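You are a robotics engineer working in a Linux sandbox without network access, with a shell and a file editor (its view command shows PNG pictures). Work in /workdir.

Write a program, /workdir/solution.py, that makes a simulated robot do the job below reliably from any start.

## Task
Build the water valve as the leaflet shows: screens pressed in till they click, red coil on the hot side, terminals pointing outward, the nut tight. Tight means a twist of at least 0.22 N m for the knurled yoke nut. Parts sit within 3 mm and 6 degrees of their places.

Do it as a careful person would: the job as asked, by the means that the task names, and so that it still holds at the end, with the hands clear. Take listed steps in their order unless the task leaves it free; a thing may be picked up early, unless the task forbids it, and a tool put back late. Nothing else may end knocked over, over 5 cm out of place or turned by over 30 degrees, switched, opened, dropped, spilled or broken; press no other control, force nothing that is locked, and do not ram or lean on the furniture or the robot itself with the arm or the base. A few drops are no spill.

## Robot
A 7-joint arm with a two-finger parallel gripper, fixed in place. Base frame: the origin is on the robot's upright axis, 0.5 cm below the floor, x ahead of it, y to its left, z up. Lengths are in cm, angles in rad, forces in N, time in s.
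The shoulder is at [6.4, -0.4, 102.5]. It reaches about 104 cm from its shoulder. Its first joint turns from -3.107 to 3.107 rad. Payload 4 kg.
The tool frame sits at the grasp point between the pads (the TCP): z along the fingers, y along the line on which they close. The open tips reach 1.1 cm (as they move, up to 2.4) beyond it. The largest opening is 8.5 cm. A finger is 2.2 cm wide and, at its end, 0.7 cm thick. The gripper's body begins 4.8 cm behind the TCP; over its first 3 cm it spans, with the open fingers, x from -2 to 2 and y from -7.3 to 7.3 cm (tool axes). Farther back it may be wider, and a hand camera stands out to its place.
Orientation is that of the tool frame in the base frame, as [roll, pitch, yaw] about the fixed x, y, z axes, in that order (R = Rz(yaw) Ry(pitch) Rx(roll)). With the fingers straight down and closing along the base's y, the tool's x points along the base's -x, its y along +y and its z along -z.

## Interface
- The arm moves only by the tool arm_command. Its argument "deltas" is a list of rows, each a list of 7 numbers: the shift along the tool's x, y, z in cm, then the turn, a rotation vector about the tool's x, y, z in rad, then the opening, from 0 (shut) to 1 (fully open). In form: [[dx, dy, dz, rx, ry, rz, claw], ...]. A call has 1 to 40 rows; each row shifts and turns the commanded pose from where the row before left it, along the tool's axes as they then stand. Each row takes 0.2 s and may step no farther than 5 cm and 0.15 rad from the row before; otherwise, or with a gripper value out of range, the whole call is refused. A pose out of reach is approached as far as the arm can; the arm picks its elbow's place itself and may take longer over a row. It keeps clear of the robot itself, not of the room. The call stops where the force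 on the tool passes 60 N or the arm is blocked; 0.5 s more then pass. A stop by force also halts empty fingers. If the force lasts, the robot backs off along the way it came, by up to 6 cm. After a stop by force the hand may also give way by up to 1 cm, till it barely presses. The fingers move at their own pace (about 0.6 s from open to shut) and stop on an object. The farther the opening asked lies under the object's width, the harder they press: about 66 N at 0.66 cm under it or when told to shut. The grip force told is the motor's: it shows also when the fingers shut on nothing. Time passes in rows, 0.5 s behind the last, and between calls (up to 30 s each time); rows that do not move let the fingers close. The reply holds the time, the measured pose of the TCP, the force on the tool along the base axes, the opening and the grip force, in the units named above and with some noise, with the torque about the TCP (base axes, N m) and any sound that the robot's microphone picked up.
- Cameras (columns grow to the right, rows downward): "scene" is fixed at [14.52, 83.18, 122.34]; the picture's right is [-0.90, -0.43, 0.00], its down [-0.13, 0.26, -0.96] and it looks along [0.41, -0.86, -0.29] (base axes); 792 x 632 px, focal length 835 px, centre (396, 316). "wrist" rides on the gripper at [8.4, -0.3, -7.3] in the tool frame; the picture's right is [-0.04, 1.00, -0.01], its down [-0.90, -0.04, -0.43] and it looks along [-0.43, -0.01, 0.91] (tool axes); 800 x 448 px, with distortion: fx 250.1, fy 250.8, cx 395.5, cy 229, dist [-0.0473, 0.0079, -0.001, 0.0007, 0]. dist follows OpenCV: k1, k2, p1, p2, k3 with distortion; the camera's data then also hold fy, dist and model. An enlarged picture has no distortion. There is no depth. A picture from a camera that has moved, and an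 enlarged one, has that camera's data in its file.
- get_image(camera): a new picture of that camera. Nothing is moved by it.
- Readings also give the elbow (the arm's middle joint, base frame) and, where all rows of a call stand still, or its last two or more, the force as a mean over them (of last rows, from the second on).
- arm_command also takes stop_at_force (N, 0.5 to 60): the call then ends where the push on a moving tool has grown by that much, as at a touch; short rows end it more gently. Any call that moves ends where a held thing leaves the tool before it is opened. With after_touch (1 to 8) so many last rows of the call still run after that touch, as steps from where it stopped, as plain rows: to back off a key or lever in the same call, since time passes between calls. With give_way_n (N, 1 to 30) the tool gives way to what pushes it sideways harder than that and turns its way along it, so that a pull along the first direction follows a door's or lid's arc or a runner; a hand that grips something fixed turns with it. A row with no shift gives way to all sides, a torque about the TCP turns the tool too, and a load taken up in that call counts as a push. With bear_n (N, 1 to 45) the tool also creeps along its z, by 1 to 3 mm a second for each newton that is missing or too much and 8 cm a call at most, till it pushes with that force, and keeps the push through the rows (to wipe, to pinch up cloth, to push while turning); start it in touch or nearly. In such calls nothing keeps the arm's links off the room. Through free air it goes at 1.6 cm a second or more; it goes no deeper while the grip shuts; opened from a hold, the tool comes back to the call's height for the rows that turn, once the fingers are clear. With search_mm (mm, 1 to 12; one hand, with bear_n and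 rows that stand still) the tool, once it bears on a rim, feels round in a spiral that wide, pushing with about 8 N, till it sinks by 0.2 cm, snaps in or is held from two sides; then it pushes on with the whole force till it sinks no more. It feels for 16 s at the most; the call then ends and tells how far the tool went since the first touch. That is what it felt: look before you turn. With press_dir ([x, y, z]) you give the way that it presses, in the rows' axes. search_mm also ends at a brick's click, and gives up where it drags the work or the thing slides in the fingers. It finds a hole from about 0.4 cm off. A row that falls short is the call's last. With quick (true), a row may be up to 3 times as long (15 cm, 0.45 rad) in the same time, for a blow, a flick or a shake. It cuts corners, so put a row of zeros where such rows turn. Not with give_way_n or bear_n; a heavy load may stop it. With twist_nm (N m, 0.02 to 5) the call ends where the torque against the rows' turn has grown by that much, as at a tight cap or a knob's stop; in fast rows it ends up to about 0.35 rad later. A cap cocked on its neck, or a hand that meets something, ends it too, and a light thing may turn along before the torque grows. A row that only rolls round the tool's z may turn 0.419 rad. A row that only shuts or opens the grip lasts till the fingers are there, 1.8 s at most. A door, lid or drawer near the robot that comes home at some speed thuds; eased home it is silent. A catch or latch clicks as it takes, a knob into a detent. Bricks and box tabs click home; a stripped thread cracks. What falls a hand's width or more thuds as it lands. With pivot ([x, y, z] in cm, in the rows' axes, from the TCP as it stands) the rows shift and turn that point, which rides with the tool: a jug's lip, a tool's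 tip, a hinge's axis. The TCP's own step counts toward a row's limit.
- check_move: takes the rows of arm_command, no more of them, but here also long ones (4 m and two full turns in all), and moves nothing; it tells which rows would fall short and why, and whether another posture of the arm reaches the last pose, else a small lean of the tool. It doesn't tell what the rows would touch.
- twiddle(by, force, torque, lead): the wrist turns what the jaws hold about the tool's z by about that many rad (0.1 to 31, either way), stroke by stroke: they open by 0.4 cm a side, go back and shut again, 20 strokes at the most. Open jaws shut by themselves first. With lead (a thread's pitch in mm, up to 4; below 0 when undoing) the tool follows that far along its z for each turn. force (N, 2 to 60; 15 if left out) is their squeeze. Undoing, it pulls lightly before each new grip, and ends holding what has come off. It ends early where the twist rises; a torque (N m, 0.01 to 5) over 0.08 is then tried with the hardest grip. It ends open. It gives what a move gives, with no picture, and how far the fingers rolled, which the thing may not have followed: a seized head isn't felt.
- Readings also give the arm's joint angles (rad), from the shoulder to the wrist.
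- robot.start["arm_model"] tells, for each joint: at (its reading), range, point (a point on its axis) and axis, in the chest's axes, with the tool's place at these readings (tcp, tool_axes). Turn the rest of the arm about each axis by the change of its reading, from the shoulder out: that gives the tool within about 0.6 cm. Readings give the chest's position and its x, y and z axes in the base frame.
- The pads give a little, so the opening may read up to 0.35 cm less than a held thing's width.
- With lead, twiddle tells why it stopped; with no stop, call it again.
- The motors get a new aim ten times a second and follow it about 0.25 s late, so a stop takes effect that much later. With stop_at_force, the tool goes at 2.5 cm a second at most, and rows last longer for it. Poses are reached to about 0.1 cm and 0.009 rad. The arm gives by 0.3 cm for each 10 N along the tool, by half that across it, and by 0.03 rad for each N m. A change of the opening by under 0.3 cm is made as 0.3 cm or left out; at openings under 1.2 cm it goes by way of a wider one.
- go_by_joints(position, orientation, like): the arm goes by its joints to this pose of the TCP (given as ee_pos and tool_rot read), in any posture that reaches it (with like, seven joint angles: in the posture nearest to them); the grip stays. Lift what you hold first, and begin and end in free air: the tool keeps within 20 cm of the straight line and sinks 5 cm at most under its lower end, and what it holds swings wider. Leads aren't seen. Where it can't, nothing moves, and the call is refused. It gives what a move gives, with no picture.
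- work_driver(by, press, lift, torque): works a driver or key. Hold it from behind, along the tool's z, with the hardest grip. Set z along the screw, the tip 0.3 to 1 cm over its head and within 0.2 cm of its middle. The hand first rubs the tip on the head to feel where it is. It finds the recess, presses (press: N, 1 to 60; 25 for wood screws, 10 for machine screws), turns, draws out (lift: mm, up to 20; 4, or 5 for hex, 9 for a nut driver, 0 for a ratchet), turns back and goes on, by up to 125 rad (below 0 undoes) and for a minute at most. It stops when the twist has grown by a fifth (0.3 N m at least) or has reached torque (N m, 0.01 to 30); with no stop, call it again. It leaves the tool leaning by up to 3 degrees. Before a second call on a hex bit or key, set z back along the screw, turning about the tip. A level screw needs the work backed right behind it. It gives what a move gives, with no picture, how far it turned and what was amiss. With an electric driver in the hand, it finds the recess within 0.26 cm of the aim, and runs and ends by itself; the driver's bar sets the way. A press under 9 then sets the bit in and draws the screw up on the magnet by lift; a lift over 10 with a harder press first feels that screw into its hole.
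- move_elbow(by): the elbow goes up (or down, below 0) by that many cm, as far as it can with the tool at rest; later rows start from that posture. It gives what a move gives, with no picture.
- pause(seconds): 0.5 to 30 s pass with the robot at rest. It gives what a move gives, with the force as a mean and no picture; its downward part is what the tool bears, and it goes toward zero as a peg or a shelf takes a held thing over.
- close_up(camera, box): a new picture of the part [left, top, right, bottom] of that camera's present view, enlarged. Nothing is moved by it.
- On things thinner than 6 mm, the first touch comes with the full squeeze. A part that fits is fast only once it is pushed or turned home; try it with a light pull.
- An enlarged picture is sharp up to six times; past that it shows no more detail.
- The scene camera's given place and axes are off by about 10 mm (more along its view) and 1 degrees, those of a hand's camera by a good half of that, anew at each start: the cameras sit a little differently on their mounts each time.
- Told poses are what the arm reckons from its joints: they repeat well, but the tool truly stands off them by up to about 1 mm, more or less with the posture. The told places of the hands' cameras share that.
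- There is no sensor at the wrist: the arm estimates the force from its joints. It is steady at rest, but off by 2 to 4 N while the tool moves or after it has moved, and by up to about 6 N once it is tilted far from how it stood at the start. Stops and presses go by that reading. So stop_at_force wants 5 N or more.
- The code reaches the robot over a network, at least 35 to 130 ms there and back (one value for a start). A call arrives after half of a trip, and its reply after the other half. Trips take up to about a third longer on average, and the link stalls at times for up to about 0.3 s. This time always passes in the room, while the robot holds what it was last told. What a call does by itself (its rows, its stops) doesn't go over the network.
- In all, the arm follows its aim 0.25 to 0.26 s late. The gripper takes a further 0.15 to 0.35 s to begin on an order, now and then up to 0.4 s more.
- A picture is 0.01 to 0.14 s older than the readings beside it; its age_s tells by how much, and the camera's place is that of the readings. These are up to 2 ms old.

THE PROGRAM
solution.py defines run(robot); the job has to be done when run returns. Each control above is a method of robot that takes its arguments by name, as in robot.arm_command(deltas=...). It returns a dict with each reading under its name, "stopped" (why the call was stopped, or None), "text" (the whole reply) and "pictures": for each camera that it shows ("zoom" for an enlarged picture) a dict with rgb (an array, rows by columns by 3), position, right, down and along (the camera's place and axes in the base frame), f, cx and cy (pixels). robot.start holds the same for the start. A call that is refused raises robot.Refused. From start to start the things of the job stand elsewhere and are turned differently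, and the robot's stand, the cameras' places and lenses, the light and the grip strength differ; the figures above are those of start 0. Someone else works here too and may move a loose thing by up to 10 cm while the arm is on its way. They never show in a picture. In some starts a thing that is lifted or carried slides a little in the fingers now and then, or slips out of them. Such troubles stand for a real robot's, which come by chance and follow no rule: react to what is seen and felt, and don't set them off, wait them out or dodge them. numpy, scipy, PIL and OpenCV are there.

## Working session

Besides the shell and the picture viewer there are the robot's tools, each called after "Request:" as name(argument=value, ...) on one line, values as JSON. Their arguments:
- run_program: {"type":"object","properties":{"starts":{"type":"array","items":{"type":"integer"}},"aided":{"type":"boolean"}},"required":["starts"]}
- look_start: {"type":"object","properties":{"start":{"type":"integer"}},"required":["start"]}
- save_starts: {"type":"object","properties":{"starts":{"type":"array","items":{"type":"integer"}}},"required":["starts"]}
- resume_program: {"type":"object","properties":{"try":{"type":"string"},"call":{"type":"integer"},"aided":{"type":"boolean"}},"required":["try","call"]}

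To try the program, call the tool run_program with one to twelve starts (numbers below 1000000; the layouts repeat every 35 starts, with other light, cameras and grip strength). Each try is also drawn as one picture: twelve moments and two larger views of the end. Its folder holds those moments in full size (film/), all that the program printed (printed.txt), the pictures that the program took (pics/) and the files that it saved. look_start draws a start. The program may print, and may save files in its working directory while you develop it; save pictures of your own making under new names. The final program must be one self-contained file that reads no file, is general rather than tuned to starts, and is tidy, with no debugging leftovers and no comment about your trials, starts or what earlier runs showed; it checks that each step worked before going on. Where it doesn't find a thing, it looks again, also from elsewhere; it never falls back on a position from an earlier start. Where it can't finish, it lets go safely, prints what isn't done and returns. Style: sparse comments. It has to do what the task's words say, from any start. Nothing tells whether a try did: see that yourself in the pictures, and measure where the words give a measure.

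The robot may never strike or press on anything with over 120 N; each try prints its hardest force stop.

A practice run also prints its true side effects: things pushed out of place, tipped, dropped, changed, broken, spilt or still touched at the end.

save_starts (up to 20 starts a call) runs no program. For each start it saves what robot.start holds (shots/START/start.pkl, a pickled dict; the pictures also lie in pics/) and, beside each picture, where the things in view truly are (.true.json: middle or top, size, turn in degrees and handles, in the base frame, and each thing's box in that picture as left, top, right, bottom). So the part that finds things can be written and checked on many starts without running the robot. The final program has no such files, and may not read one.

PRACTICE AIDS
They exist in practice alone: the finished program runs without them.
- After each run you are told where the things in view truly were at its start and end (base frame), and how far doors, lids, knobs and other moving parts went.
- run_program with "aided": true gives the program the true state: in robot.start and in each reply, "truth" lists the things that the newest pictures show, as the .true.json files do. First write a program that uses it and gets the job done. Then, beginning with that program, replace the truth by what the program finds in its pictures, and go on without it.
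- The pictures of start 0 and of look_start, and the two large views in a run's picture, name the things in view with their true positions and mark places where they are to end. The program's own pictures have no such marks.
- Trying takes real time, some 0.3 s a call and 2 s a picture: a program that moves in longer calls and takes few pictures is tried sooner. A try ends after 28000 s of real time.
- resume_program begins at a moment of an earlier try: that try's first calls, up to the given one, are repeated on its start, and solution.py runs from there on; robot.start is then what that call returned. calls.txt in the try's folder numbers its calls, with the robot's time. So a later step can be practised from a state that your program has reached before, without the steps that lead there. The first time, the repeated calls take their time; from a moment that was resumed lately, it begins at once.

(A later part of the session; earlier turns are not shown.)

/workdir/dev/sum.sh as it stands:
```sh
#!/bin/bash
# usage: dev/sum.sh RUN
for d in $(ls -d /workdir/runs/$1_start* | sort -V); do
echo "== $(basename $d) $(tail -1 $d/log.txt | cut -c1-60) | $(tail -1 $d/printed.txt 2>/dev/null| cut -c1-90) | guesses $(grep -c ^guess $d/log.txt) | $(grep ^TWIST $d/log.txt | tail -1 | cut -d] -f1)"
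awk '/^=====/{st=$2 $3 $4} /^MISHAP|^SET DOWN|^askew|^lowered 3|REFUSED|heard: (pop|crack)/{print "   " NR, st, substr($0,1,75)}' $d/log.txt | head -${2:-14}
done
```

Request:
run_program(starts=[2208,2214,2216,2220,2222,2224,2226,2228,2230,2232], aided=true)

```text
start 2208: the program ran to its end; ended at 1114 s after 575 calls; force stops 0; side effects: none; picture: runs/031_start2208/film.png
truly, at the start (base frame, cm): diaphragm middle [55.4, 36.3, 82.3], turned -86.0 degrees; plunger middle [48.2, 24.2, 83.3], turned -77.0 degrees; plunger guide middle [43.5, 6.7, 84.3], turned 125.0 degrees; red coil middle [70.2, -20.6, 82.8], turned 125.0 degrees; diaphragm middle [67.2, -0.6, 82.3], turned -61.0 degrees; plunger middle [47.8, 19.4, 83.3], turned 59.0 degrees; plunger guide middle [74.3, 11.7, 84.3], turned -174.0 degrees; blue coil middle [63.4, 25.4, 82.8], turned 7.0 degrees; coil yoke middle [45.2, -0.8, 82.0], turned 49.0 degrees; inlet screen middle [69.8, 29.4, 82.5], turned -20.0 degrees; inlet screen middle [37.6, 21.4, 82.5], turned -13.0 degrees; knurled yoke nut middle [53.0, -12.9, 82.7], turned -62.0 degrees; plunger rack middle [48.0, 21.8, 82.1], turned -95.0 degrees
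truly, at the end (base frame, cm): diaphragm middle [61.8, 6.2, 85.4], turned -168.0 degrees; plunger guide middle [61.8, 6.2, 87.8], turned 27.0 degrees; red coil middle [60.9, 13.5, 88.2], turned 97.0 degrees; plunger guide middle [61.0, 12.7, 87.8], turned 37.0 degrees; blue coil middle [61.9, 5.4, 88.2], turned -83.0 degrees; coil yoke middle [61.4, 9.5, 90.2], turned 97.0 degrees; inlet screen middle [56.2, 5.6, 87.1], turned 97.0 degrees; inlet screen middle [55.4, 12.0, 87.1], turned 97.0 degrees; knurled yoke nut middle [61.4, 9.5, 91.1], turned -37.0 degrees; plunger rack middle [48.0, 21.8, 82.1], turned -95.0 degrees

start 2214: the program ran to its end; ended at 980 s after 510 calls; force stops 0; side effects: none; picture: runs/031_start2214/film.png
truly, at the start (base frame, cm): diaphragm middle [72.2, 44.5, 76.0], turned 32.0 degrees; plunger middle [54.1, 39.4, 77.0], turned -164.0 degrees; plunger guide middle [46.8, 25.9, 77.9], turned -98.0 degrees; red coil middle [66.9, -3.7, 76.5], turned 99.0 degrees; diaphragm middle [78.4, 36.6, 76.0], turned 25.0 degrees; plunger middle [53.4, 34.8, 77.0], turned -8.0 degrees; plunger guide middle [42.6, 31.7, 77.9], turned 142.0 degrees; blue coil middle [52.5, 18.0, 76.5], turned -69.0 degrees; coil yoke middle [77.0, -5.6, 75.7], turned -74.0 degrees; inlet screen middle [72.6, 29.4, 76.2], turned -33.0 degrees; inlet screen middle [76.3, 16.6, 76.2], turned 173.0 degrees; knurled yoke nut middle [48.4, -4.1, 76.4], turned -175.0 degrees; lid middle [50.4, 51.5, 91.2], turned -34.0 degrees; penetrating oil can middle [50.4, 51.5, 83.7], turned -34.0 degrees; plunger rack middle [53.7, 37.1, 75.9], turned -99.0 degrees
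truly, at the end (base frame, cm): diaphragm middle [67.6, 13.8, 79.0], turned -92.0 degrees; plunger guide middle [67.0, 20.2, 81.2], turned -32.0 degrees; red coil middle [66.9, 21.1, 81.6], turned 96.0 degrees; plunger guide middle [67.6, 13.8, 81.2], turned 14.0 degrees; blue coil middle [67.6, 13.1, 81.7], turned -84.0 degrees; coil yoke middle [67.3, 17.0, 83.5], turned 96.0 degrees; inlet screen middle [61.5, 19.6, 80.6], turned 95.0 degrees; inlet screen middle [62.1, 13.3, 80.6], turned 95.0 degrees; knurled yoke nut middle [67.3, 17.0, 84.5], turned -98.0 degrees; lid middle [50.4, 51.5, 91.2], turned -34.0 degrees

start 2216: the program ran to its end; ended at 863 s after 439 calls; force stops 0; side effects: none; picture: runs/031_start2216/film.png
truly, at the start (base frame, cm): diaphragm middle [58.5, 56.1, 75.5], turned 138.0 degrees; plunger middle [67.1, 27.5, 76.4], turned 127.0 degrees; plunger guide middle [54.7, 13.7, 77.2], turned -158.0 degrees; red coil middle [62.7, -22.2, 75.9], turned 174.0 degrees; diaphragm middle [53.2, 3.6, 75.5], turned 43.0 degrees; plunger middle [65.4, 23.5, 76.4], turned 54.0 degrees; plunger guide middle [58.5, -6.7, 77.2], turned -43.0 degrees; blue coil middle [66.7, 15.0, 75.9], turned -149.0 degrees; coil yoke middle [47.2, -30.5, 75.2], turned 140.0 degrees; inlet screen middle [59.5, -30.3, 75.6], turned 61.0 degrees; inlet screen middle [49.3, -1.0, 75.6], turned -58.0 degrees; knurled yoke nut middle [56.5, 9.1, 75.9], turned -177.0 degrees; valve leaflet middle [89.6, 1.2, 88.2], turned -114.0 degrees
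truly, at the end (base frame, cm): plunger guide middle [70.0, -2.2, 80.2], turned 91.0 degrees; red coil middle [70.7, 4.5, 80.6], turned 84.0 degrees; plunger guide middle [70.6, 3.8, 80.2], turned 41.0 degrees; blue coil middle [70.0, -3.0, 80.6], turned -96.0 degrees; coil yoke middle [70.4, 0.8, 82.3], turned -96.0 degrees; inlet screen middle [64.9, -1.6, 79.6], turned 84.0 degrees; inlet screen middle [65.5, 4.3, 79.6], turned 84.0 degrees; knurled yoke nut middle [70.3, 0.8, 83.1], turned 37.0 degrees

start 2220: the program ran to its end; ended at 954 s after 486 calls; force stops 0; side effects: none; picture: runs/031_start2220/film.png
truly, at the start (base frame, cm): diaphragm middle [53.8, 21.1, 69.7], turned 26.0 degrees; plunger middle [63.4, 14.3, 70.6], turned -71.0 degrees; plunger guide middle [68.2, 13.7, 71.5], turned 6.0 degrees; red coil middle [66.3, 19.0, 70.2], turned 144.0 degrees; diaphragm middle [69.9, 29.5, 69.7], turned -67.0 degrees; plunger middle [62.9, 10.5, 70.6], turned 146.0 degrees; plunger guide middle [82.4, 24.7, 71.5], turned -107.0 degrees; blue coil middle [61.2, -4.4, 70.2], turned -38.0 degrees; coil yoke middle [80.6, -17.0, 69.5], turned -58.0 degrees; inlet screen middle [68.3, -12.2, 69.9], turned -129.0 degrees; inlet screen middle [81.2, 10.8, 69.9], turned 36.0 degrees; knurled yoke nut middle [77.3, -7.3, 70.1], turned -16.0 degrees; lid middle [67.9, -27.3, 81.4], turned 119.0 degrees; stain powder tub middle [67.9, -27.3, 75.2], turned 119.0 degrees; plunger rack middle [63.1, 12.4, 69.6], turned -97.0 degrees
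truly, at the end (base frame, cm): diaphragm middle [74.2, 1.7, 72.4], turned -95.0 degrees; plunger guide middle [73.8, 6.9, 74.4], turned 85.0 degrees; red coil middle [73.8, 7.5, 74.8], turned 94.0 degrees; diaphragm middle [73.9, 6.9, 72.4], turned 0.0 degrees; plunger guide middle [74.2, 1.6, 74.4], turned 152.0 degrees; blue coil middle [74.2, 1.0, 74.8], turned -86.0 degrees; coil yoke middle [73.9, 4.3, 76.4], turned 95.0 degrees; inlet screen middle [69.4, 6.6, 73.8], turned -86.0 degrees; inlet screen middle [69.7, 1.4, 73.8], turned -87.0 degrees; knurled yoke nut middle [74.0, 4.3, 77.3], turned -36.0 degrees; plunger rack middle [63.1, 12.4, 69.6], turned -97.0 degrees; lid middle [67.9, -27.3, 81.4], turned 119.0 degrees

start 2222: the program ran to its end; ended at 870 s after 419 calls; force stops 0; side effects: none; picture: runs/031_start2222/film.png
truly, at the start (base frame, cm): diaphragm middle [66.6, -15.8, 83.2], turned -90.0 degrees; plunger middle [75.0, 12.9, 84.1], turned -117.0 degrees; plunger guide middle [61.0, 17.9, 85.1], turned -101.0 degrees; red coil middle [53.5, 36.1, 83.6], turned 70.0 degrees; diaphragm middle [63.2, 40.7, 83.2], turned -174.0 degrees; plunger middle [77.1, 9.1, 84.1], turned -139.0 degrees; plunger guide middle [60.4, -7.9, 85.1], turned 145.0 degrees; blue coil middle [73.7, 26.4, 83.6], turned -46.0 degrees; coil yoke middle [52.1, -35.6, 82.9], turned 120.0 degrees; inlet screen middle [53.2, -26.9, 83.3], turned 100.0 degrees; inlet screen middle [60.8, -24.2, 83.3], turned 173.0 degrees; knurled yoke nut middle [55.6, 1.0, 83.6], turned 162.0 degrees
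truly, at the end (base frame, cm): plunger guide middle [71.4, -8.6, 88.3], turned 148.0 degrees; red coil middle [72.2, -2.0, 88.8], turned 83.0 degrees; diaphragm middle [71.4, -8.5, 86.1], turned 96.0 degrees; plunger guide middle [72.0, -2.8, 88.3], turned -117.0 degrees; blue coil middle [71.4, -9.4, 88.7], turned -96.0 degrees; coil yoke middle [71.7, -5.7, 90.6], turned -96.0 degrees; inlet screen middle [66.4, -8.0, 87.7], turned 84.0 degrees; inlet screen middle [67.0, -2.2, 87.7], turned -96.0 degrees; knurled yoke nut middle [71.7, -5.7, 91.5], turned -53.0 degrees

start 2224: the program ran to its end; ended at 953 s after 479 calls; force stops 0; side effects: none; picture: runs/031_start2224/film.png
truly, at the start (base frame, cm): diaphragm middle [59.9, 3.2, 72.6], turned -61.0 degrees; plunger middle [49.5, 37.4, 73.5], turned -57.0 degrees; plunger guide middle [52.8, 20.6, 74.4], turned -38.0 degrees; red coil middle [72.9, -12.9, 73.0], turned -164.0 degrees; diaphragm middle [63.5, 28.8, 72.6], turned -135.0 degrees; plunger middle [51.1, 33.0, 73.5], turned -122.0 degrees; plunger guide middle [63.8, 35.3, 74.4], turned -48.0 degrees; blue coil middle [74.0, 43.7, 73.0], turned 126.0 degrees; coil yoke middle [42.9, 19.7, 72.3], turned 173.0 degrees; inlet screen middle [47.7, 3.7, 72.7], turned -84.0 degrees; inlet screen middle [49.3, 26.0, 72.7], turned 109.0 degrees; knurled yoke nut middle [74.0, 22.6, 73.0], turned -175.0 degrees
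truly, at the end (base frame, cm): plunger guide middle [65.0, 19.9, 77.6], turned 104.0 degrees; red coil middle [64.9, 20.7, 78.0], turned 91.0 degrees; plunger guide middle [65.1, 13.5, 77.6], turned -166.0 degrees; blue coil middle [65.1, 12.8, 78.0], turned -89.0 degrees; coil yoke middle [65.1, 16.8, 79.8], turned -89.0 degrees; inlet screen middle [59.5, 13.5, 77.0], turned -89.0 degrees; inlet screen middle [59.4, 19.9, 77.0], turned 91.0 degrees; knurled yoke nut middle [65.0, 16.8, 80.7], turned -171.0 degrees; plunger rack middle [50.3, 35.2, 72.4], turned -70.0 degrees

start 2226: the program ran to its end; ended at 833 s after 421 calls; force stops 0; side effects: none; picture: runs/031_start2226/film.png
truly, at the start (base frame, cm): diaphragm middle [50.9, 16.7, 78.9], turned 9.0 degrees; plunger middle [47.6, 27.4, 79.9], turned 116.0 degrees; plunger guide middle [46.9, 36.9, 80.8], turned 85.0 degrees; red coil middle [38.2, 26.1, 79.4], turned 53.0 degrees; diaphragm middle [42.6, 17.9, 78.9], turned -138.0 degrees; plunger middle [50.2, 23.0, 79.9], turned 39.0 degrees; plunger guide middle [71.3, -7.4, 80.8], turned -54.0 degrees; blue coil middle [67.2, 21.9, 79.4], turned -70.0 degrees; coil yoke middle [53.9, -19.6, 78.6], turned -3.0 degrees; inlet screen middle [70.0, 29.0, 79.1], turned -104.0 degrees; inlet screen middle [44.4, -4.7, 79.1], turned 57.0 degrees; knurled yoke nut middle [37.9, 13.0, 79.3], turned 121.0 degrees; plunger rack middle [48.9, 25.2, 78.8], turned -59.0 degrees
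truly, at the end (base frame, cm): plunger guide middle [59.1, 2.2, 84.1], turned -44.0 degrees; red coil middle [58.3, 9.9, 84.5], turned 96.0 degrees; plunger guide middle [58.4, 9.1, 84.1], turned 85.0 degrees; blue coil middle [59.2, 1.3, 84.5], turned -84.0 degrees; coil yoke middle [58.8, 5.8, 86.3], turned 96.0 degrees; inlet screen middle [53.1, 1.7, 83.5], turned 95.0 degrees; inlet screen middle [52.5, 8.6, 83.5], turned 95.0 degrees; knurled yoke nut middle [58.8, 5.7, 87.3], turned 59.0 degrees; plunger rack middle [48.9, 25.2, 78.8], turned -59.0 degrees; valve leaflet middle [86.8, 5.9, 91.5], turned -85.0 degrees

start 2228: the program ran to its end; ended at 841 s after 416 calls; force stops 0; side effects: none; picture: runs/031_start2228/film.png
truly, at the start (base frame, cm): diaphragm middle [33.7, 39.8, 71.0], turned -174.0 degrees; plunger middle [40.8, 41.8, 71.9], turned 143.0 degrees; plunger guide middle [48.0, 44.3, 72.7], turned -63.0 degrees; red coil middle [64.2, 42.7, 71.4], turned 150.0 degrees; diaphragm middle [35.4, 8.2, 71.0], turned 0.0 degrees; plunger middle [40.8, 37.6, 71.9], turned 51.0 degrees; plunger guide middle [33.2, 32.1, 72.7], turned -129.0 degrees; blue coil middle [42.4, 13.9, 71.4], turned 120.0 degrees; coil yoke middle [33.4, 21.8, 70.7], turned -132.0 degrees; inlet screen middle [58.5, 15.2, 71.1], turned 117.0 degrees; inlet screen middle [31.5, 43.6, 71.1], turned 89.0 degrees; knurled yoke nut middle [45.0, 34.9, 71.4], turned -102.0 degrees; plunger rack middle [40.8, 39.7, 70.9], turned -90.0 degrees
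truly, at the end (base frame, cm): plunger guide middle [51.9, 28.5, 75.7], turned -17.0 degrees; red coil middle [51.9, 29.2, 76.1], turned 91.0 degrees; plunger guide middle [52.0, 22.8, 75.7], turned 97.0 degrees; blue coil middle [52.0, 22.2, 76.1], turned -89.0 degrees; coil yoke middle [52.0, 25.8, 77.8], turned -88.0 degrees; inlet screen middle [47.0, 28.5, 75.2], turned -89.0 degrees; inlet screen middle [47.1, 22.8, 75.2], turned -89.0 degrees; knurled yoke nut middle [52.0, 25.8, 78.7], turned 139.0 degrees; plunger rack middle [40.8, 39.7, 70.9], turned -90.0 degrees; valve leaflet middle [76.4, 18.4, 81.9], turned -96.0 degrees; spray bottle middle [45.5, -9.2, 82.9], turned 143.0 degrees

start 2230: the program ran to its end; ended at 950 s after 484 calls; force stops 0; side effects: none; picture: runs/031_start2230/film.png
truly, at the start (base frame, cm): diaphragm middle [45.1, 22.0, 79.1], turned -3.0 degrees; plunger middle [67.8, 18.2, 80.1], turned 19.0 degrees; plunger guide middle [44.6, 26.2, 81.1], turned 71.0 degrees; red coil middle [53.4, 12.5, 79.6], turned -50.0 degrees; diaphragm middle [76.9, 23.0, 79.1], turned -18.0 degrees; plunger middle [64.6, 14.4, 80.1], turned -121.0 degrees; plunger guide middle [59.4, 26.8, 81.1], turned -161.0 degrees; blue coil middle [74.4, -9.4, 79.6], turned -50.0 degrees; coil yoke middle [49.8, -15.1, 78.8], turned 60.0 degrees; inlet screen middle [67.0, -15.2, 79.3], turned 173.0 degrees; inlet screen middle [44.7, 9.5, 79.3], turned -100.0 degrees; knurled yoke nut middle [38.4, 19.4, 79.6], turned -25.0 degrees; plunger rack middle [66.2, 16.3, 79.0], turned -130.0 degrees
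truly, at the end (base frame, cm): plunger guide middle [63.9, -5.1, 84.5], turned -49.0 degrees; red coil middle [63.9, 2.4, 84.9], turned 90.0 degrees; plunger guide middle [63.9, 1.6, 84.5], turned -101.0 degrees; blue coil middle [64.0, -6.0, 85.0], turned -89.0 degrees; coil yoke middle [63.9, -1.7, 86.9], turned 91.0 degrees; inlet screen middle [58.1, -5.1, 83.8], turned 90.0 degrees; inlet screen middle [58.2, 1.6, 83.8], turned -90.0 degrees; knurled yoke nut middle [63.9, -1.7, 87.8], turned 119.0 degrees; plunger rack middle [66.2, 16.3, 79.0], turned -130.0 degrees

start 2232: the program ran to its end; ended at 1078 s after 561 calls; force stops 0; side effects: none; picture: runs/031_start2232/film.png
truly, at the start (base frame, cm): diaphragm middle [40.4, 42.8, 80.7], turned -176.0 degrees; plunger middle [52.0, 32.6, 81.7], turned -119.0 degrees; plunger guide middle [36.2, 32.4, 82.6], turned 171.0 degrees; red coil middle [53.5, 38.1, 81.2], turned -65.0 degrees; diaphragm middle [36.6, 4.9, 80.7], turned 135.0 degrees; plunger middle [50.8, 28.1, 81.7], turned 94.0 degrees; plunger guide middle [55.7, 22.1, 82.6], turned -165.0 degrees; blue coil middle [39.6, 12.8, 81.2], turned -166.0 degrees; coil yoke middle [41.6, 20.6, 80.4], turned -136.0 degrees; inlet screen middle [63.6, -0.7, 80.9], turned -104.0 degrees; inlet screen middle [47.3, 12.7, 80.9], turned 160.0 degrees; knurled yoke nut middle [68.5, 23.6, 81.1], turned 152.0 degrees
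truly, at the end (base frame, cm): diaphragm middle [63.3, 7.7, 83.7], turned 76.0 degrees; plunger guide middle [63.3, 7.7, 85.9], turned 42.0 degrees; red coil middle [62.6, 14.9, 86.3], turned 96.0 degrees; plunger guide middle [62.7, 14.1, 85.9], turned -100.0 degrees; blue coil middle [63.4, 6.9, 86.3], turned -85.0 degrees; coil yoke middle [63.0, 10.8, 88.1], turned -84.0 degrees; inlet screen middle [57.2, 13.5, 85.2], turned -85.0 degrees; inlet screen middle [57.8, 7.2, 85.2], turned 95.0 degrees; knurled yoke nut middle [63.0, 10.9, 89.1], turned -11.0 degrees; oil can middle [55.3, -18.9, 89.6], turned 48.0 degrees; plunger rack middle [51.4, 30.4, 80.6], turned -105.0 degrees
```

```bash
cd /workdir; rm -rf tmp/src_031; cp -r src tmp/src_031; dev/sum.sh 031 40; cat src/10_geom.py src/20_shape.py; sed -n 30,200p src/60_room.py
```

```text
== 031_start2208 END real 1303 cpu 87 pics 167 MB 340 |  | guesses 18 | TWIST [0.48 0.59
   149 ('screen',1)None MISHAP the screen slipped out of the fingers
   229 ('screen',-1)None MISHAP the fingers did not close on the screen
   346 ('diaphragm',-1)None MISHAP stopped in row 6: the held thing left the tool; the commanded pose i
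   637 ('nut',0)None MISHAP the nut slipped out of the fingers
== 031_start2214 END real 1278 cpu 81 pics 125 MB 336 |  | guesses 15 | TWIST [0.31 0.47 0.54
   216 ('diaphragm',1)None SET DOWN diaphragm6:0.00@[50.  6. 76.] -3.44 [ 0.201  0.    -0.98 ] [ 0.98 
   266 ('diaphragm',-1)None SET DOWN diaphragm6:0.00@[50.  6. 76.] -3.39 [ 0.203  0.    -0.979] [ 0.979
   444 ('redcoil',1) MISHAP the red coil slipped out of the fingers
== 031_start2216 END real 1130 cpu 65 pics 106 MB 335 |  | guesses 14 | TWIST [0.31 0.44 0.41
== 031_start2220 END real 1233 cpu 83 pics 125 MB 334 |  | guesses 15 | TWIST [0.4  0.35 0.41
   154 ('screen',1)None SET DOWN screen0:0.00@[58.  30.  69.8] -3.86 [ 0.     0.516 -0.857] [-0.   
   402 ('redcoil',1) MISHAP the red coil is not where it was
== 031_start2222 END real 1141 cpu 71 pics 108 MB 335 |  | guesses 14 | TWIST [0.52 0.58
== 031_start2224 END real 1134 cpu 75 pics 124 MB 340 |  | guesses 15 | TWIST [0.31 0.54
   396 ('redcoil',1) MISHAP stopped in row 9: the held thing left the tool; the commanded pose i
   477 ('bluecoil',-1) SET DOWN blue coil0:0.00@[60. -2. 73.] -3.44 [ 0.273  0.113 -0.955] [0.883 
== 031_start2226 END real 1046 cpu 71 pics 106 MB 334 |  | guesses 14 | TWIST [0.4  0.55
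== 031_start2228 END real 1055 cpu 68 pics 106 MB 344 |  | guesses 14 | TWIST [0.28 0.59
== 031_start2230 END real 1389 cpu 71 pics 107 MB 335 |  | guesses 14 | TWIST [0.34 0.29 0.4  0.44
== 031_start2232 END real 1360 cpu 99 pics 144 MB 339 |  | guesses 32 | TWIST [0.39 0.41 0.39
   151 ('screen',1)None MISHAP the fingers did not close on the screen
   239 ('screen',-1)None MISHAP stopped in row 6: the held thing left the tool; the commanded pose i
"""Builds the water valve: screens, diaphragms, plungers, guides, coils, yoke, nut. Lengths in cm."""
import itertools
from collections import Counter, defaultdict
from contextlib import suppress
from functools import cached_property, lru_cache

import cv2
import numpy as np
from numpy.linalg import inv, norm
from scipy import ndimage
from scipy.spatial.transform import Rotation

PI = np.pi
UP = np.array([0., 0., 1.])


class Failed(Exception):
    """A step did not work; it may be tried again."""


# ---------------------------------------------------------------- frames

def frame(shift=(0, 0, 0), turn=(0, 0, 0)):
    T = np.eye(4)
    T[:3, :3] = cv2.Rodrigues(np.array(turn, float))[0]
    T[:3, 3] = shift
    return T


def spin(yaw):
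    return frame(turn=(0, 0, yaw))


def pitch(angle):
    return frame(turn=(0, angle, 0))


def raised(T, height):
    return frame((0, 0, height)) @ T


def apply(T, points):
    return np.asarray(points, float) @ T[:3, :3].T + T[:3, 3]


def rotvec(T):
    return Rotation.from_matrix(T[:3, :3]).as_rotvec()


def wrap(angle):
    return (angle + PI) % (2 * PI) - PI


def bearing(v):
    return np.arctan2(v[1], v[0])


def dot(a, b):
    return (a * b).sum(-1)


def unit(v):
    return v / np.maximum(norm(v, axis=-1, keepdims=True), 1e-9)


def ramp(x, low, high):
    return np.clip((x - low) / (high - low), 0, 1)


def circle(radius, z, x=0., y=0., n=24):
    a = np.arange(n) * 2 * PI / n
    return np.c_[x + radius * np.cos(a), y + radius * np.sin(a), np.full(n, z)]


# ---------------------------------------------------------------- shapes

class Shape:
    """Upright cylinders and boxes, with the edges that a camera can see on them."""

    def __init__(self, colour=None, step=.12):
        self.colour, self.step = colour, step
        self.cylinders, self.boxes, self.hulls = [], [], []
        self.points, self.tangents = np.zeros((0, 3)), np.zeros((0, 3))

    def _edge(self, points, tangents):
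        self.points = np.r_[self.points, points]
        self.tangents = np.r_[self.tangents, np.broadcast_to(tangents, points.shape)]
        return self

    def _along(self, a, b):
        a, b = np.array(a, float), np.array(b, float)
        n = max(1, round(norm(b - a) / self.step))
        return a + np.outer((np.arange(n) + .5) / n, b - a)

    def line(self, *corners):
        for a, b in zip(corners, corners[1:]):
            self._edge(self._along(a, b), unit(np.subtract(b, a)))
        return self

    def ring(self, radius, z, x=0., y=0.):
        points = circle(radius, z, x, y, max(20, round(2 * PI * radius / self.step)))
        return self._edge(points, np.cross(UP, points - (x, y, z)) / radius)

    def cylinder(self, radius, z0, z1, x=0., y=0., rims=(0, 1), bore=0.):
        self.cylinders.append((radius, z0, z1, np.array([x, y]), bore))
        self.hulls.append(np.r_[circle(radius, z0, x, y), circle(radius, z1, x, y)])
        for i in rims:
            self.ring(radius, (z0, z1)[i], x, y)
        return self

    def box(self, xs, ys, zs, edges=True):
        corners = np.array(list(itertools.product(xs, ys, zs)), float)
        self.boxes.append((corners.min(0), corners.max(0)))
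        self.hulls.append(corners)
        for a, b in itertools.combinations(corners, 2):
            if edges and np.count_nonzero(a != b) == 1:
                self.line(a, b)
        return self

    def hides(self, points, eye, slack=0.012):
        ray = eye - points
        ray[np.abs(ray) < 1e-9] = 1e-9
        hidden = np.zeros(len(points), bool)
        for low, high in self.boxes:
            a, b = (low + slack - points) / ray, (high - slack - points) / ray
            hidden |= np.maximum(np.minimum(a, b).max(1), 0) < np.maximum(a, b).min(1)
        flat = (ray[:, :2] ** 2).sum(1)
        for radius, z0, z1, centre, bore in self.cylinders:
            off = points[:, :2] - centre
            mid = -(off * ray[:, :2]).sum(1) / flat
            outer, inner = (np.sqrt(np.maximum(mid ** 2 - ((off ** 2).sum(1) - r ** 2) / flat, 0))
                            for r in (radius - slack, bore + slack))
            a, b = (z0 + slack - points[:, 2]) / ray[:, 2], (z1 - slack - points[:, 2]) / ray[:, 2]
            enter = np.maximum(np.maximum(mid - outer, np.minimum(a, b)), 0)
            leave = np.minimum(mid + outer, np.maximum(a, b))
            hidden |= (enter < leave) & ((enter < mid - inner) | (leave > mid + inner))
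        return hidden

    def edges(self, eye):
        points, tangents = [self.points], [self.tangents]
        for radius, z0, z1, centre, _ in self.cylinders:
            off = eye[:2] - centre
            if norm(off) > 1.5 * radius:
                for a in bearing(off) + np.arccos(radius / norm(off)) * np.array([-1, 1]):
                    x, y = centre + radius * np.array([np.cos(a), np.sin(a)])
                    points.append(self._along((x, y, z0), (x, y, z1)))
                    tangents.append(np.broadcast_to(UP, points[-1].shape))
        points, tangents = np.concatenate(points), np.concatenate(tangents)
        seen = ~self.hides(points, eye)
        return points[seen], tangents[seen]

    def distance(self, points):
        gaps = [np.maximum(low - points, points - high) for low, high in self.boxes]
        gaps += [np.stack([norm(points[..., :2] - centre, axis=-1) - radius,
                           np.maximum(z0 - points[..., 2], points[..., 2] - z1)], -1)
                 for radius, z0, z1, centre, _ in self.cylinders]
        return np.min([norm(np.maximum(gap, 0), axis=-1) + np.minimum(gap.max(-1), 0) for gap in gaps], 0)

    @cached_property
    def corners(self):
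        return np.concatenate(self.hulls)

    @cached_property
    def centre(self):
        return (self.corners.min(0) + self.corners.max(0)) / 2 * UP

    @cached_property
    def radius(self):
        return norm(self.corners - self.centre, axis=1).max()


    def spots(self, views, valve):
        """Small patches of colour on the table: strength, place and colours of each."""
        colours = ('yellow', 'red', 'blue', 'black', 'grey')
        bare, *maps = self.flatten(views, self.z + 1, ('table',) + colours)
        points = self.level(self.z)
        plate = valve.distance(points) < .4
        labels, _ = ndimage.label(cv2.morphologyEx(np.uint8((bare > .5) | plate), cv2.MORPH_OPEN, disc(3)))
        top = np.uint8(labels == np.bincount(labels[labels > 0]).argmax())
        self.bare = ndimage.distance_transform_edt(top & ~plate, self.CELL)
        top = cv2.morphologyEx(np.uint8(ndimage.binary_fill_holes(top)), cv2.MORPH_CLOSE, disc(9 / self.CELL)) > 0
        maps = [cv2.morphologyEx(layer, cv2.MORPH_TOPHAT, disc(6 / self.CELL)) * (top & ~plate) for layer in maps]
        maps = np.array([cv2.GaussianBlur(layer, (0, 0), .7 / self.CELL) for layer in maps])
        peaks = (maps > .09) & (maps == [cv2.dilate(layer, disc(3.5 / self.CELL)) for layer in maps])
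        return [(maps[k, i, j], points[i, j], list(itertools.compress(colours, maps[:, i, j] > .05)))
                for k, i, j in np.argwhere(peaks)]

    def find_height(self, views):
        """The level on which the outlines in all views coincide."""
        borders = [cv2.GaussianBlur(cv2.morphologyEx(view.colours['table'], cv2.MORPH_GRADIENT, disc(3)), (0, 0), 1.5)
                   * view.open for view in views]

        def agreement(z):
            maps = np.array([view.sample(border, self.level(z, 2)) for view, border in zip(views, borders)])
            return (maps.sum(0) ** 2).sum() / (maps ** 2).sum()

        for offsets in (np.arange(-12, 12.1, 1.), np.arange(-1, 1.1, .25)):
            self.z = max(self.z + offsets, key=agreement)

    def find_valve(self, views):
        """The valve's body, roughly: the plate with red and blue marks in the right places."""
        points = self.level(self.z + .3)
        bare = sum(view.sample(view.colours['table'] * view.open, points) for view in views)
        taken = np.uint8(bare < .3 * sum(view.sample(view.open, points) for view in views))
        count, labels = cv2.connectedComponents(cv2.morphologyEx(taken, cv2.MORPH_OPEN, disc(7 / self.CELL)))
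        labelled = np.array([(x, y, .4) for x in (-8.4, -7.9, -7.4) for y in (1.6, 2.5, 3.5, 4.4)])
        marks = np.r_[labelled, circle(1.5, 3.2, INLET_X, SIDE)]
        found = [(.03, None)]
        for i in range(1, count):
            (x, y), sides, angle = cv2.minAreaRect(self.cells[labels == i].astype(np.float32))
            if min(sides) < 10 or max(sides) > 23:
                continue
            for quarter in range(4):
                scale = np.sqrt((labels == i).sum() * self.CELL ** 2 + 10) / 14.75
                pose = frame((x, y, self.z)) @ spin(np.radians(angle) + quarter * PI / 2) @ frame((2.2 * scale, 0, 0))
                points = apply(pose, np.r_[marks, marks * (1, -1, 1)] * (scale, scale, 1))
                found.append((np.mean([view.sample(view.colours['red'] + view.colours['blue'], points) for view in views]),
                              Thing('valve', pose, (scale, 1.))))
        return max(found, key=lambda f: f[0])[1]

    def stereo(self, first, second):
        """Points on the edges that two wide views from the same height both show."""
        base = first.pose[:3, 3] - second.pose[:3, 3]
        focal, half, most = 200., 400, 128
        across = unit(np.cross(UP, base))
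        axes = np.array([-unit(base), across, np.cross(-unit(base), across)])

        def rays(v, u):
            return np.stack([(u - half) / focal, (v - half) / focal, np.ones(u.shape)], -1) @ axes

        images, shown = [], []
        for view in (first, second):
            uv = view.project(view.pose[:3, 3] + 10 * rays(*np.mgrid[1.5:2 * half:4, 1.5:2 * half:4]))
            uv = cv2.resize(np.float32(uv), None, fx=4, fy=4)
            images.append(cv2.remap(np.uint8(100 * (view.log - 3.2)), uv, None, cv2.INTER_LINEAR))
            shown.append(cv2.erode(cv2.remap(view.open, uv, None, cv2.INTER_NEAREST), disc(9)) > 0)
        matcher = cv2.StereoSGBM_create(0, most, 5, P1=400, P2=1600, disp12MaxDiff=1, preFilterCap=31,
                                        uniquenessRatio=15, speckleWindowSize=40, speckleRange=1)
        shift = matcher.compute(*images) / 16
        slope = [np.abs(cv2.Sobel(image, cv2.CV_32F, 1, 0)).max(-1) for image in images]
        other = np.abs(cv2.Sobel(images[0], cv2.CV_32F, 0, 1)).max(-1)
        v, u = np.nonzero(shown[0] & (shift > 8) & (slope[0] > 32) & (slope[0] > .45 * other))
        match = np.maximum(np.round(u - shift[v, u]).astype(int), 0)
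        good = shown[1][v, match] & (slope[1][v, match] > 24)
        return (first.pose[:3, 3] + rays(v, u) * (focal * norm(base) / shift[v, u])[:, None])[good]

    def seen_through(self, views, points):
        """For each point, the share of the views that show plain table in its direction."""
        plain = sum(view.sample(cv2.erode(view.colours['table'], disc(5)) * view.open, points) for view in views)
        return plain / (sum(view.sample(view.open, points) for view in views) + 1)

    def heights(self, views):
        """The heights of whatever stands on the table, where at least three pairs of views agree."""
        shape, size = (*self.cells[::2, ::2].shape[:2], 44), 2 * self.CELL
        votes, hits = np.zeros(shape, np.uint8), np.zeros(shape, bool)
        for first, second in itertools.combinations(views, 2):
            if 3 < norm(first.pose[:3, 3] - second.pose[:3, 3]) < 12.5:
                index = np.round((self.stereo(first, second) - (*self.corner, self.z)) / size).astype(int)
                hit = np.zeros(shape, bool)
                hit[tuple(index[((index >= 0) & (index < shape)).all(1)].T)] = True
                votes += ndimage.maximum_filter(hit, 3)
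                hits |= hit
        solid = hits & (votes >= 3)
        solid[..., :4] = False
        labels, _ = ndimage.label(ndimage.maximum_filter(solid, 2), np.ones((3, 3, 3)))
        labels, through = labels[solid], self.seen_through(views, np.argwhere(solid) * size + (*self.corner, self.z))
        counts = np.bincount(labels)
        solid[solid] = ((counts >= 8) & (np.bincount(labels, through) < .6 * counts))[labels]
        return (solid * np.arange(shape[2]) * size).max(-1).astype(np.float32)

    def map_obstacles(self, views):
        """Keeps the heights of whatever is larger than a part."""
        heights = self.heights(views)
        large = cv2.morphologyEx(np.uint8(self.flatten(views, self.z + 1, ['table'])[0] < .5), cv2.MORPH_OPEN, disc(7 / self.CELL))
        self.relief = heights * ((heights > 7.5) | (cv2.dilate(large, disc(5))[::2, ::2] > 0))

    def leave_out(self, things, margin):
        """Strikes things of known shape from the obstacles, and works out the distances to the rest."""
        size, heights = 2 * self.CELL, self.relief
        for thing in things:
            heights *= thing.distance(np.dstack([self.cells[::2, ::2], self.z + heights])) > margin
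            low, high = np.sort(thing.corners[:, 2])[[0, -1]]
            heights *= (self.z + heights > high + 2 * margin) | (thing.distance(self.level(low, 2)) > .5)
        levels = np.arange(50, dtype=np.float32)[:, None, None]
        solid = np.uint8(cv2.morphologyEx(heights, cv2.MORPH_CLOSE, disc(7)) > (levels + .01) * size)
        outside, inside = (np.array([cv2.distanceTransform(layer, cv2.DIST_L2, 5) for layer in mask]).clip(0, 99)
                           for mask in (1 - solid, solid))
        outside = np.array([np.hypot(outside, levels - level).min(0) for level in levels])
        self.gap = np.moveaxis(np.maximum(outside - 1, 0) - inside, 0, -1) * size

    def distance(self, points):
        """Distance to the obstacles and to the robot's own column."""
        column = norm(np.maximum(points - self.shoulder, (-np.inf, -np.inf, 0)), axis=1) - 11
        if self.gap is None:
            return column
        index = (points - (*self.corner, self.z)) / (2 * self.CELL)
        return np.minimum(ndimage.map_coordinates(self.gap, index.T, order=1, mode='nearest'), column)
```

```bash
cd /workdir && ls && ls src && cat dev/build.sh && cat dev/sum.sh && diff -r src tmp/src_031 && echo same
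```

```text
__pycache__
dev
pics
runs
shots
solution.py
src
start0
tmp
10_geom.py
20_shape.py
30_parts.py
40_view.py
45_thing.py
50_arm.py
60_room.py
70_cell.py
80_find.py
90_build.py
#!/bin/sh
cd /workdir
if [ -n "$1" ]; then cat src/*.py > solution.py; echo "import pickle" >> solution.py; for f in "$@"; do cat dev/drv_$f.py >> solution.py; done
else cat src/*.py | grep -v '#D$' > solution.py; fi
python3 -m py_compile solution.py
#!/bin/bash
# usage: dev/sum.sh RUN
for d in $(ls -d /workdir/runs/$1_start* | sort -V); do
echo "== $(basename $d) $(tail -1 $d/log.txt | cut -c1-60) | $(tail -1 $d/printed.txt 2>/dev/null| cut -c1-90) | guesses $(grep -c ^guess $d/log.txt) | $(grep ^TWIST $d/log.txt | tail -1 | cut -d] -f1)"
awk '/^=====/{st=$2 $3 $4} /^MISHAP|^SET DOWN|^askew|^lowered 3|REFUSED|heard: (pop|crack)/{print "   " NR, st, substr($0,1,75)}' $d/log.txt | head -${2:-14}
done
same
```

```bash
cd /workdir && dev/build.sh && wc solution.py && grep -n "log(\|pickle\|#D\|open(\|truth\|imwrite\|\.save" solution.py; grep -n "#" solution.py | head -100; python3 -m pyflakes solution.py 2>&1 | head
```

```text
 1837 11001 92101 solution.py
314:    def log(self):
315:        return np.log(cv2.GaussianBlur(self.rgb.astype(np.float32), (0, 0), .7) + 25)
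322:        red, green, blue = np.moveaxis(np.log(soft + 8), -1, 0)
336:        dark = ramp(np.log((light + 8) / (np.percentile(light[likely], 75) + 8)), 0, -1.6)
21:# ---------------------------------------------------------------- frames
75:# ---------------------------------------------------------------- shapes
172:# ---------------------------------------------------------------- the kit, at a scale of one
229:# Ways to hold a part, the one for fitting first: closing axis (None on a round face), width,
230:# the point between the pads and how far the fingertips go past it.
243:# In the valve's frame: x of the seat, the height of the part's foot there, and where the way in begins.
250:# Ways in which a thing can lie: its tilt, and its roll about its own axis, in degrees.
279:# ---------------------------------------------------------------- pictures
521:# ---------------------------------------------------------------- recognising things
614:# ---------------------------------------------------------------- arm
776:# ---------------------------------------------------------------- the table and what stands on it
933:# ---------------------------------------------------------------- getting about and looking
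1156:# ---------------------------------------------------------------- finding the parts
1317:# ---------------------------------------------------------------- handling the parts
1578:# ---------------------------------------------------------------- the job
python3.13: No module named pyflakes
```

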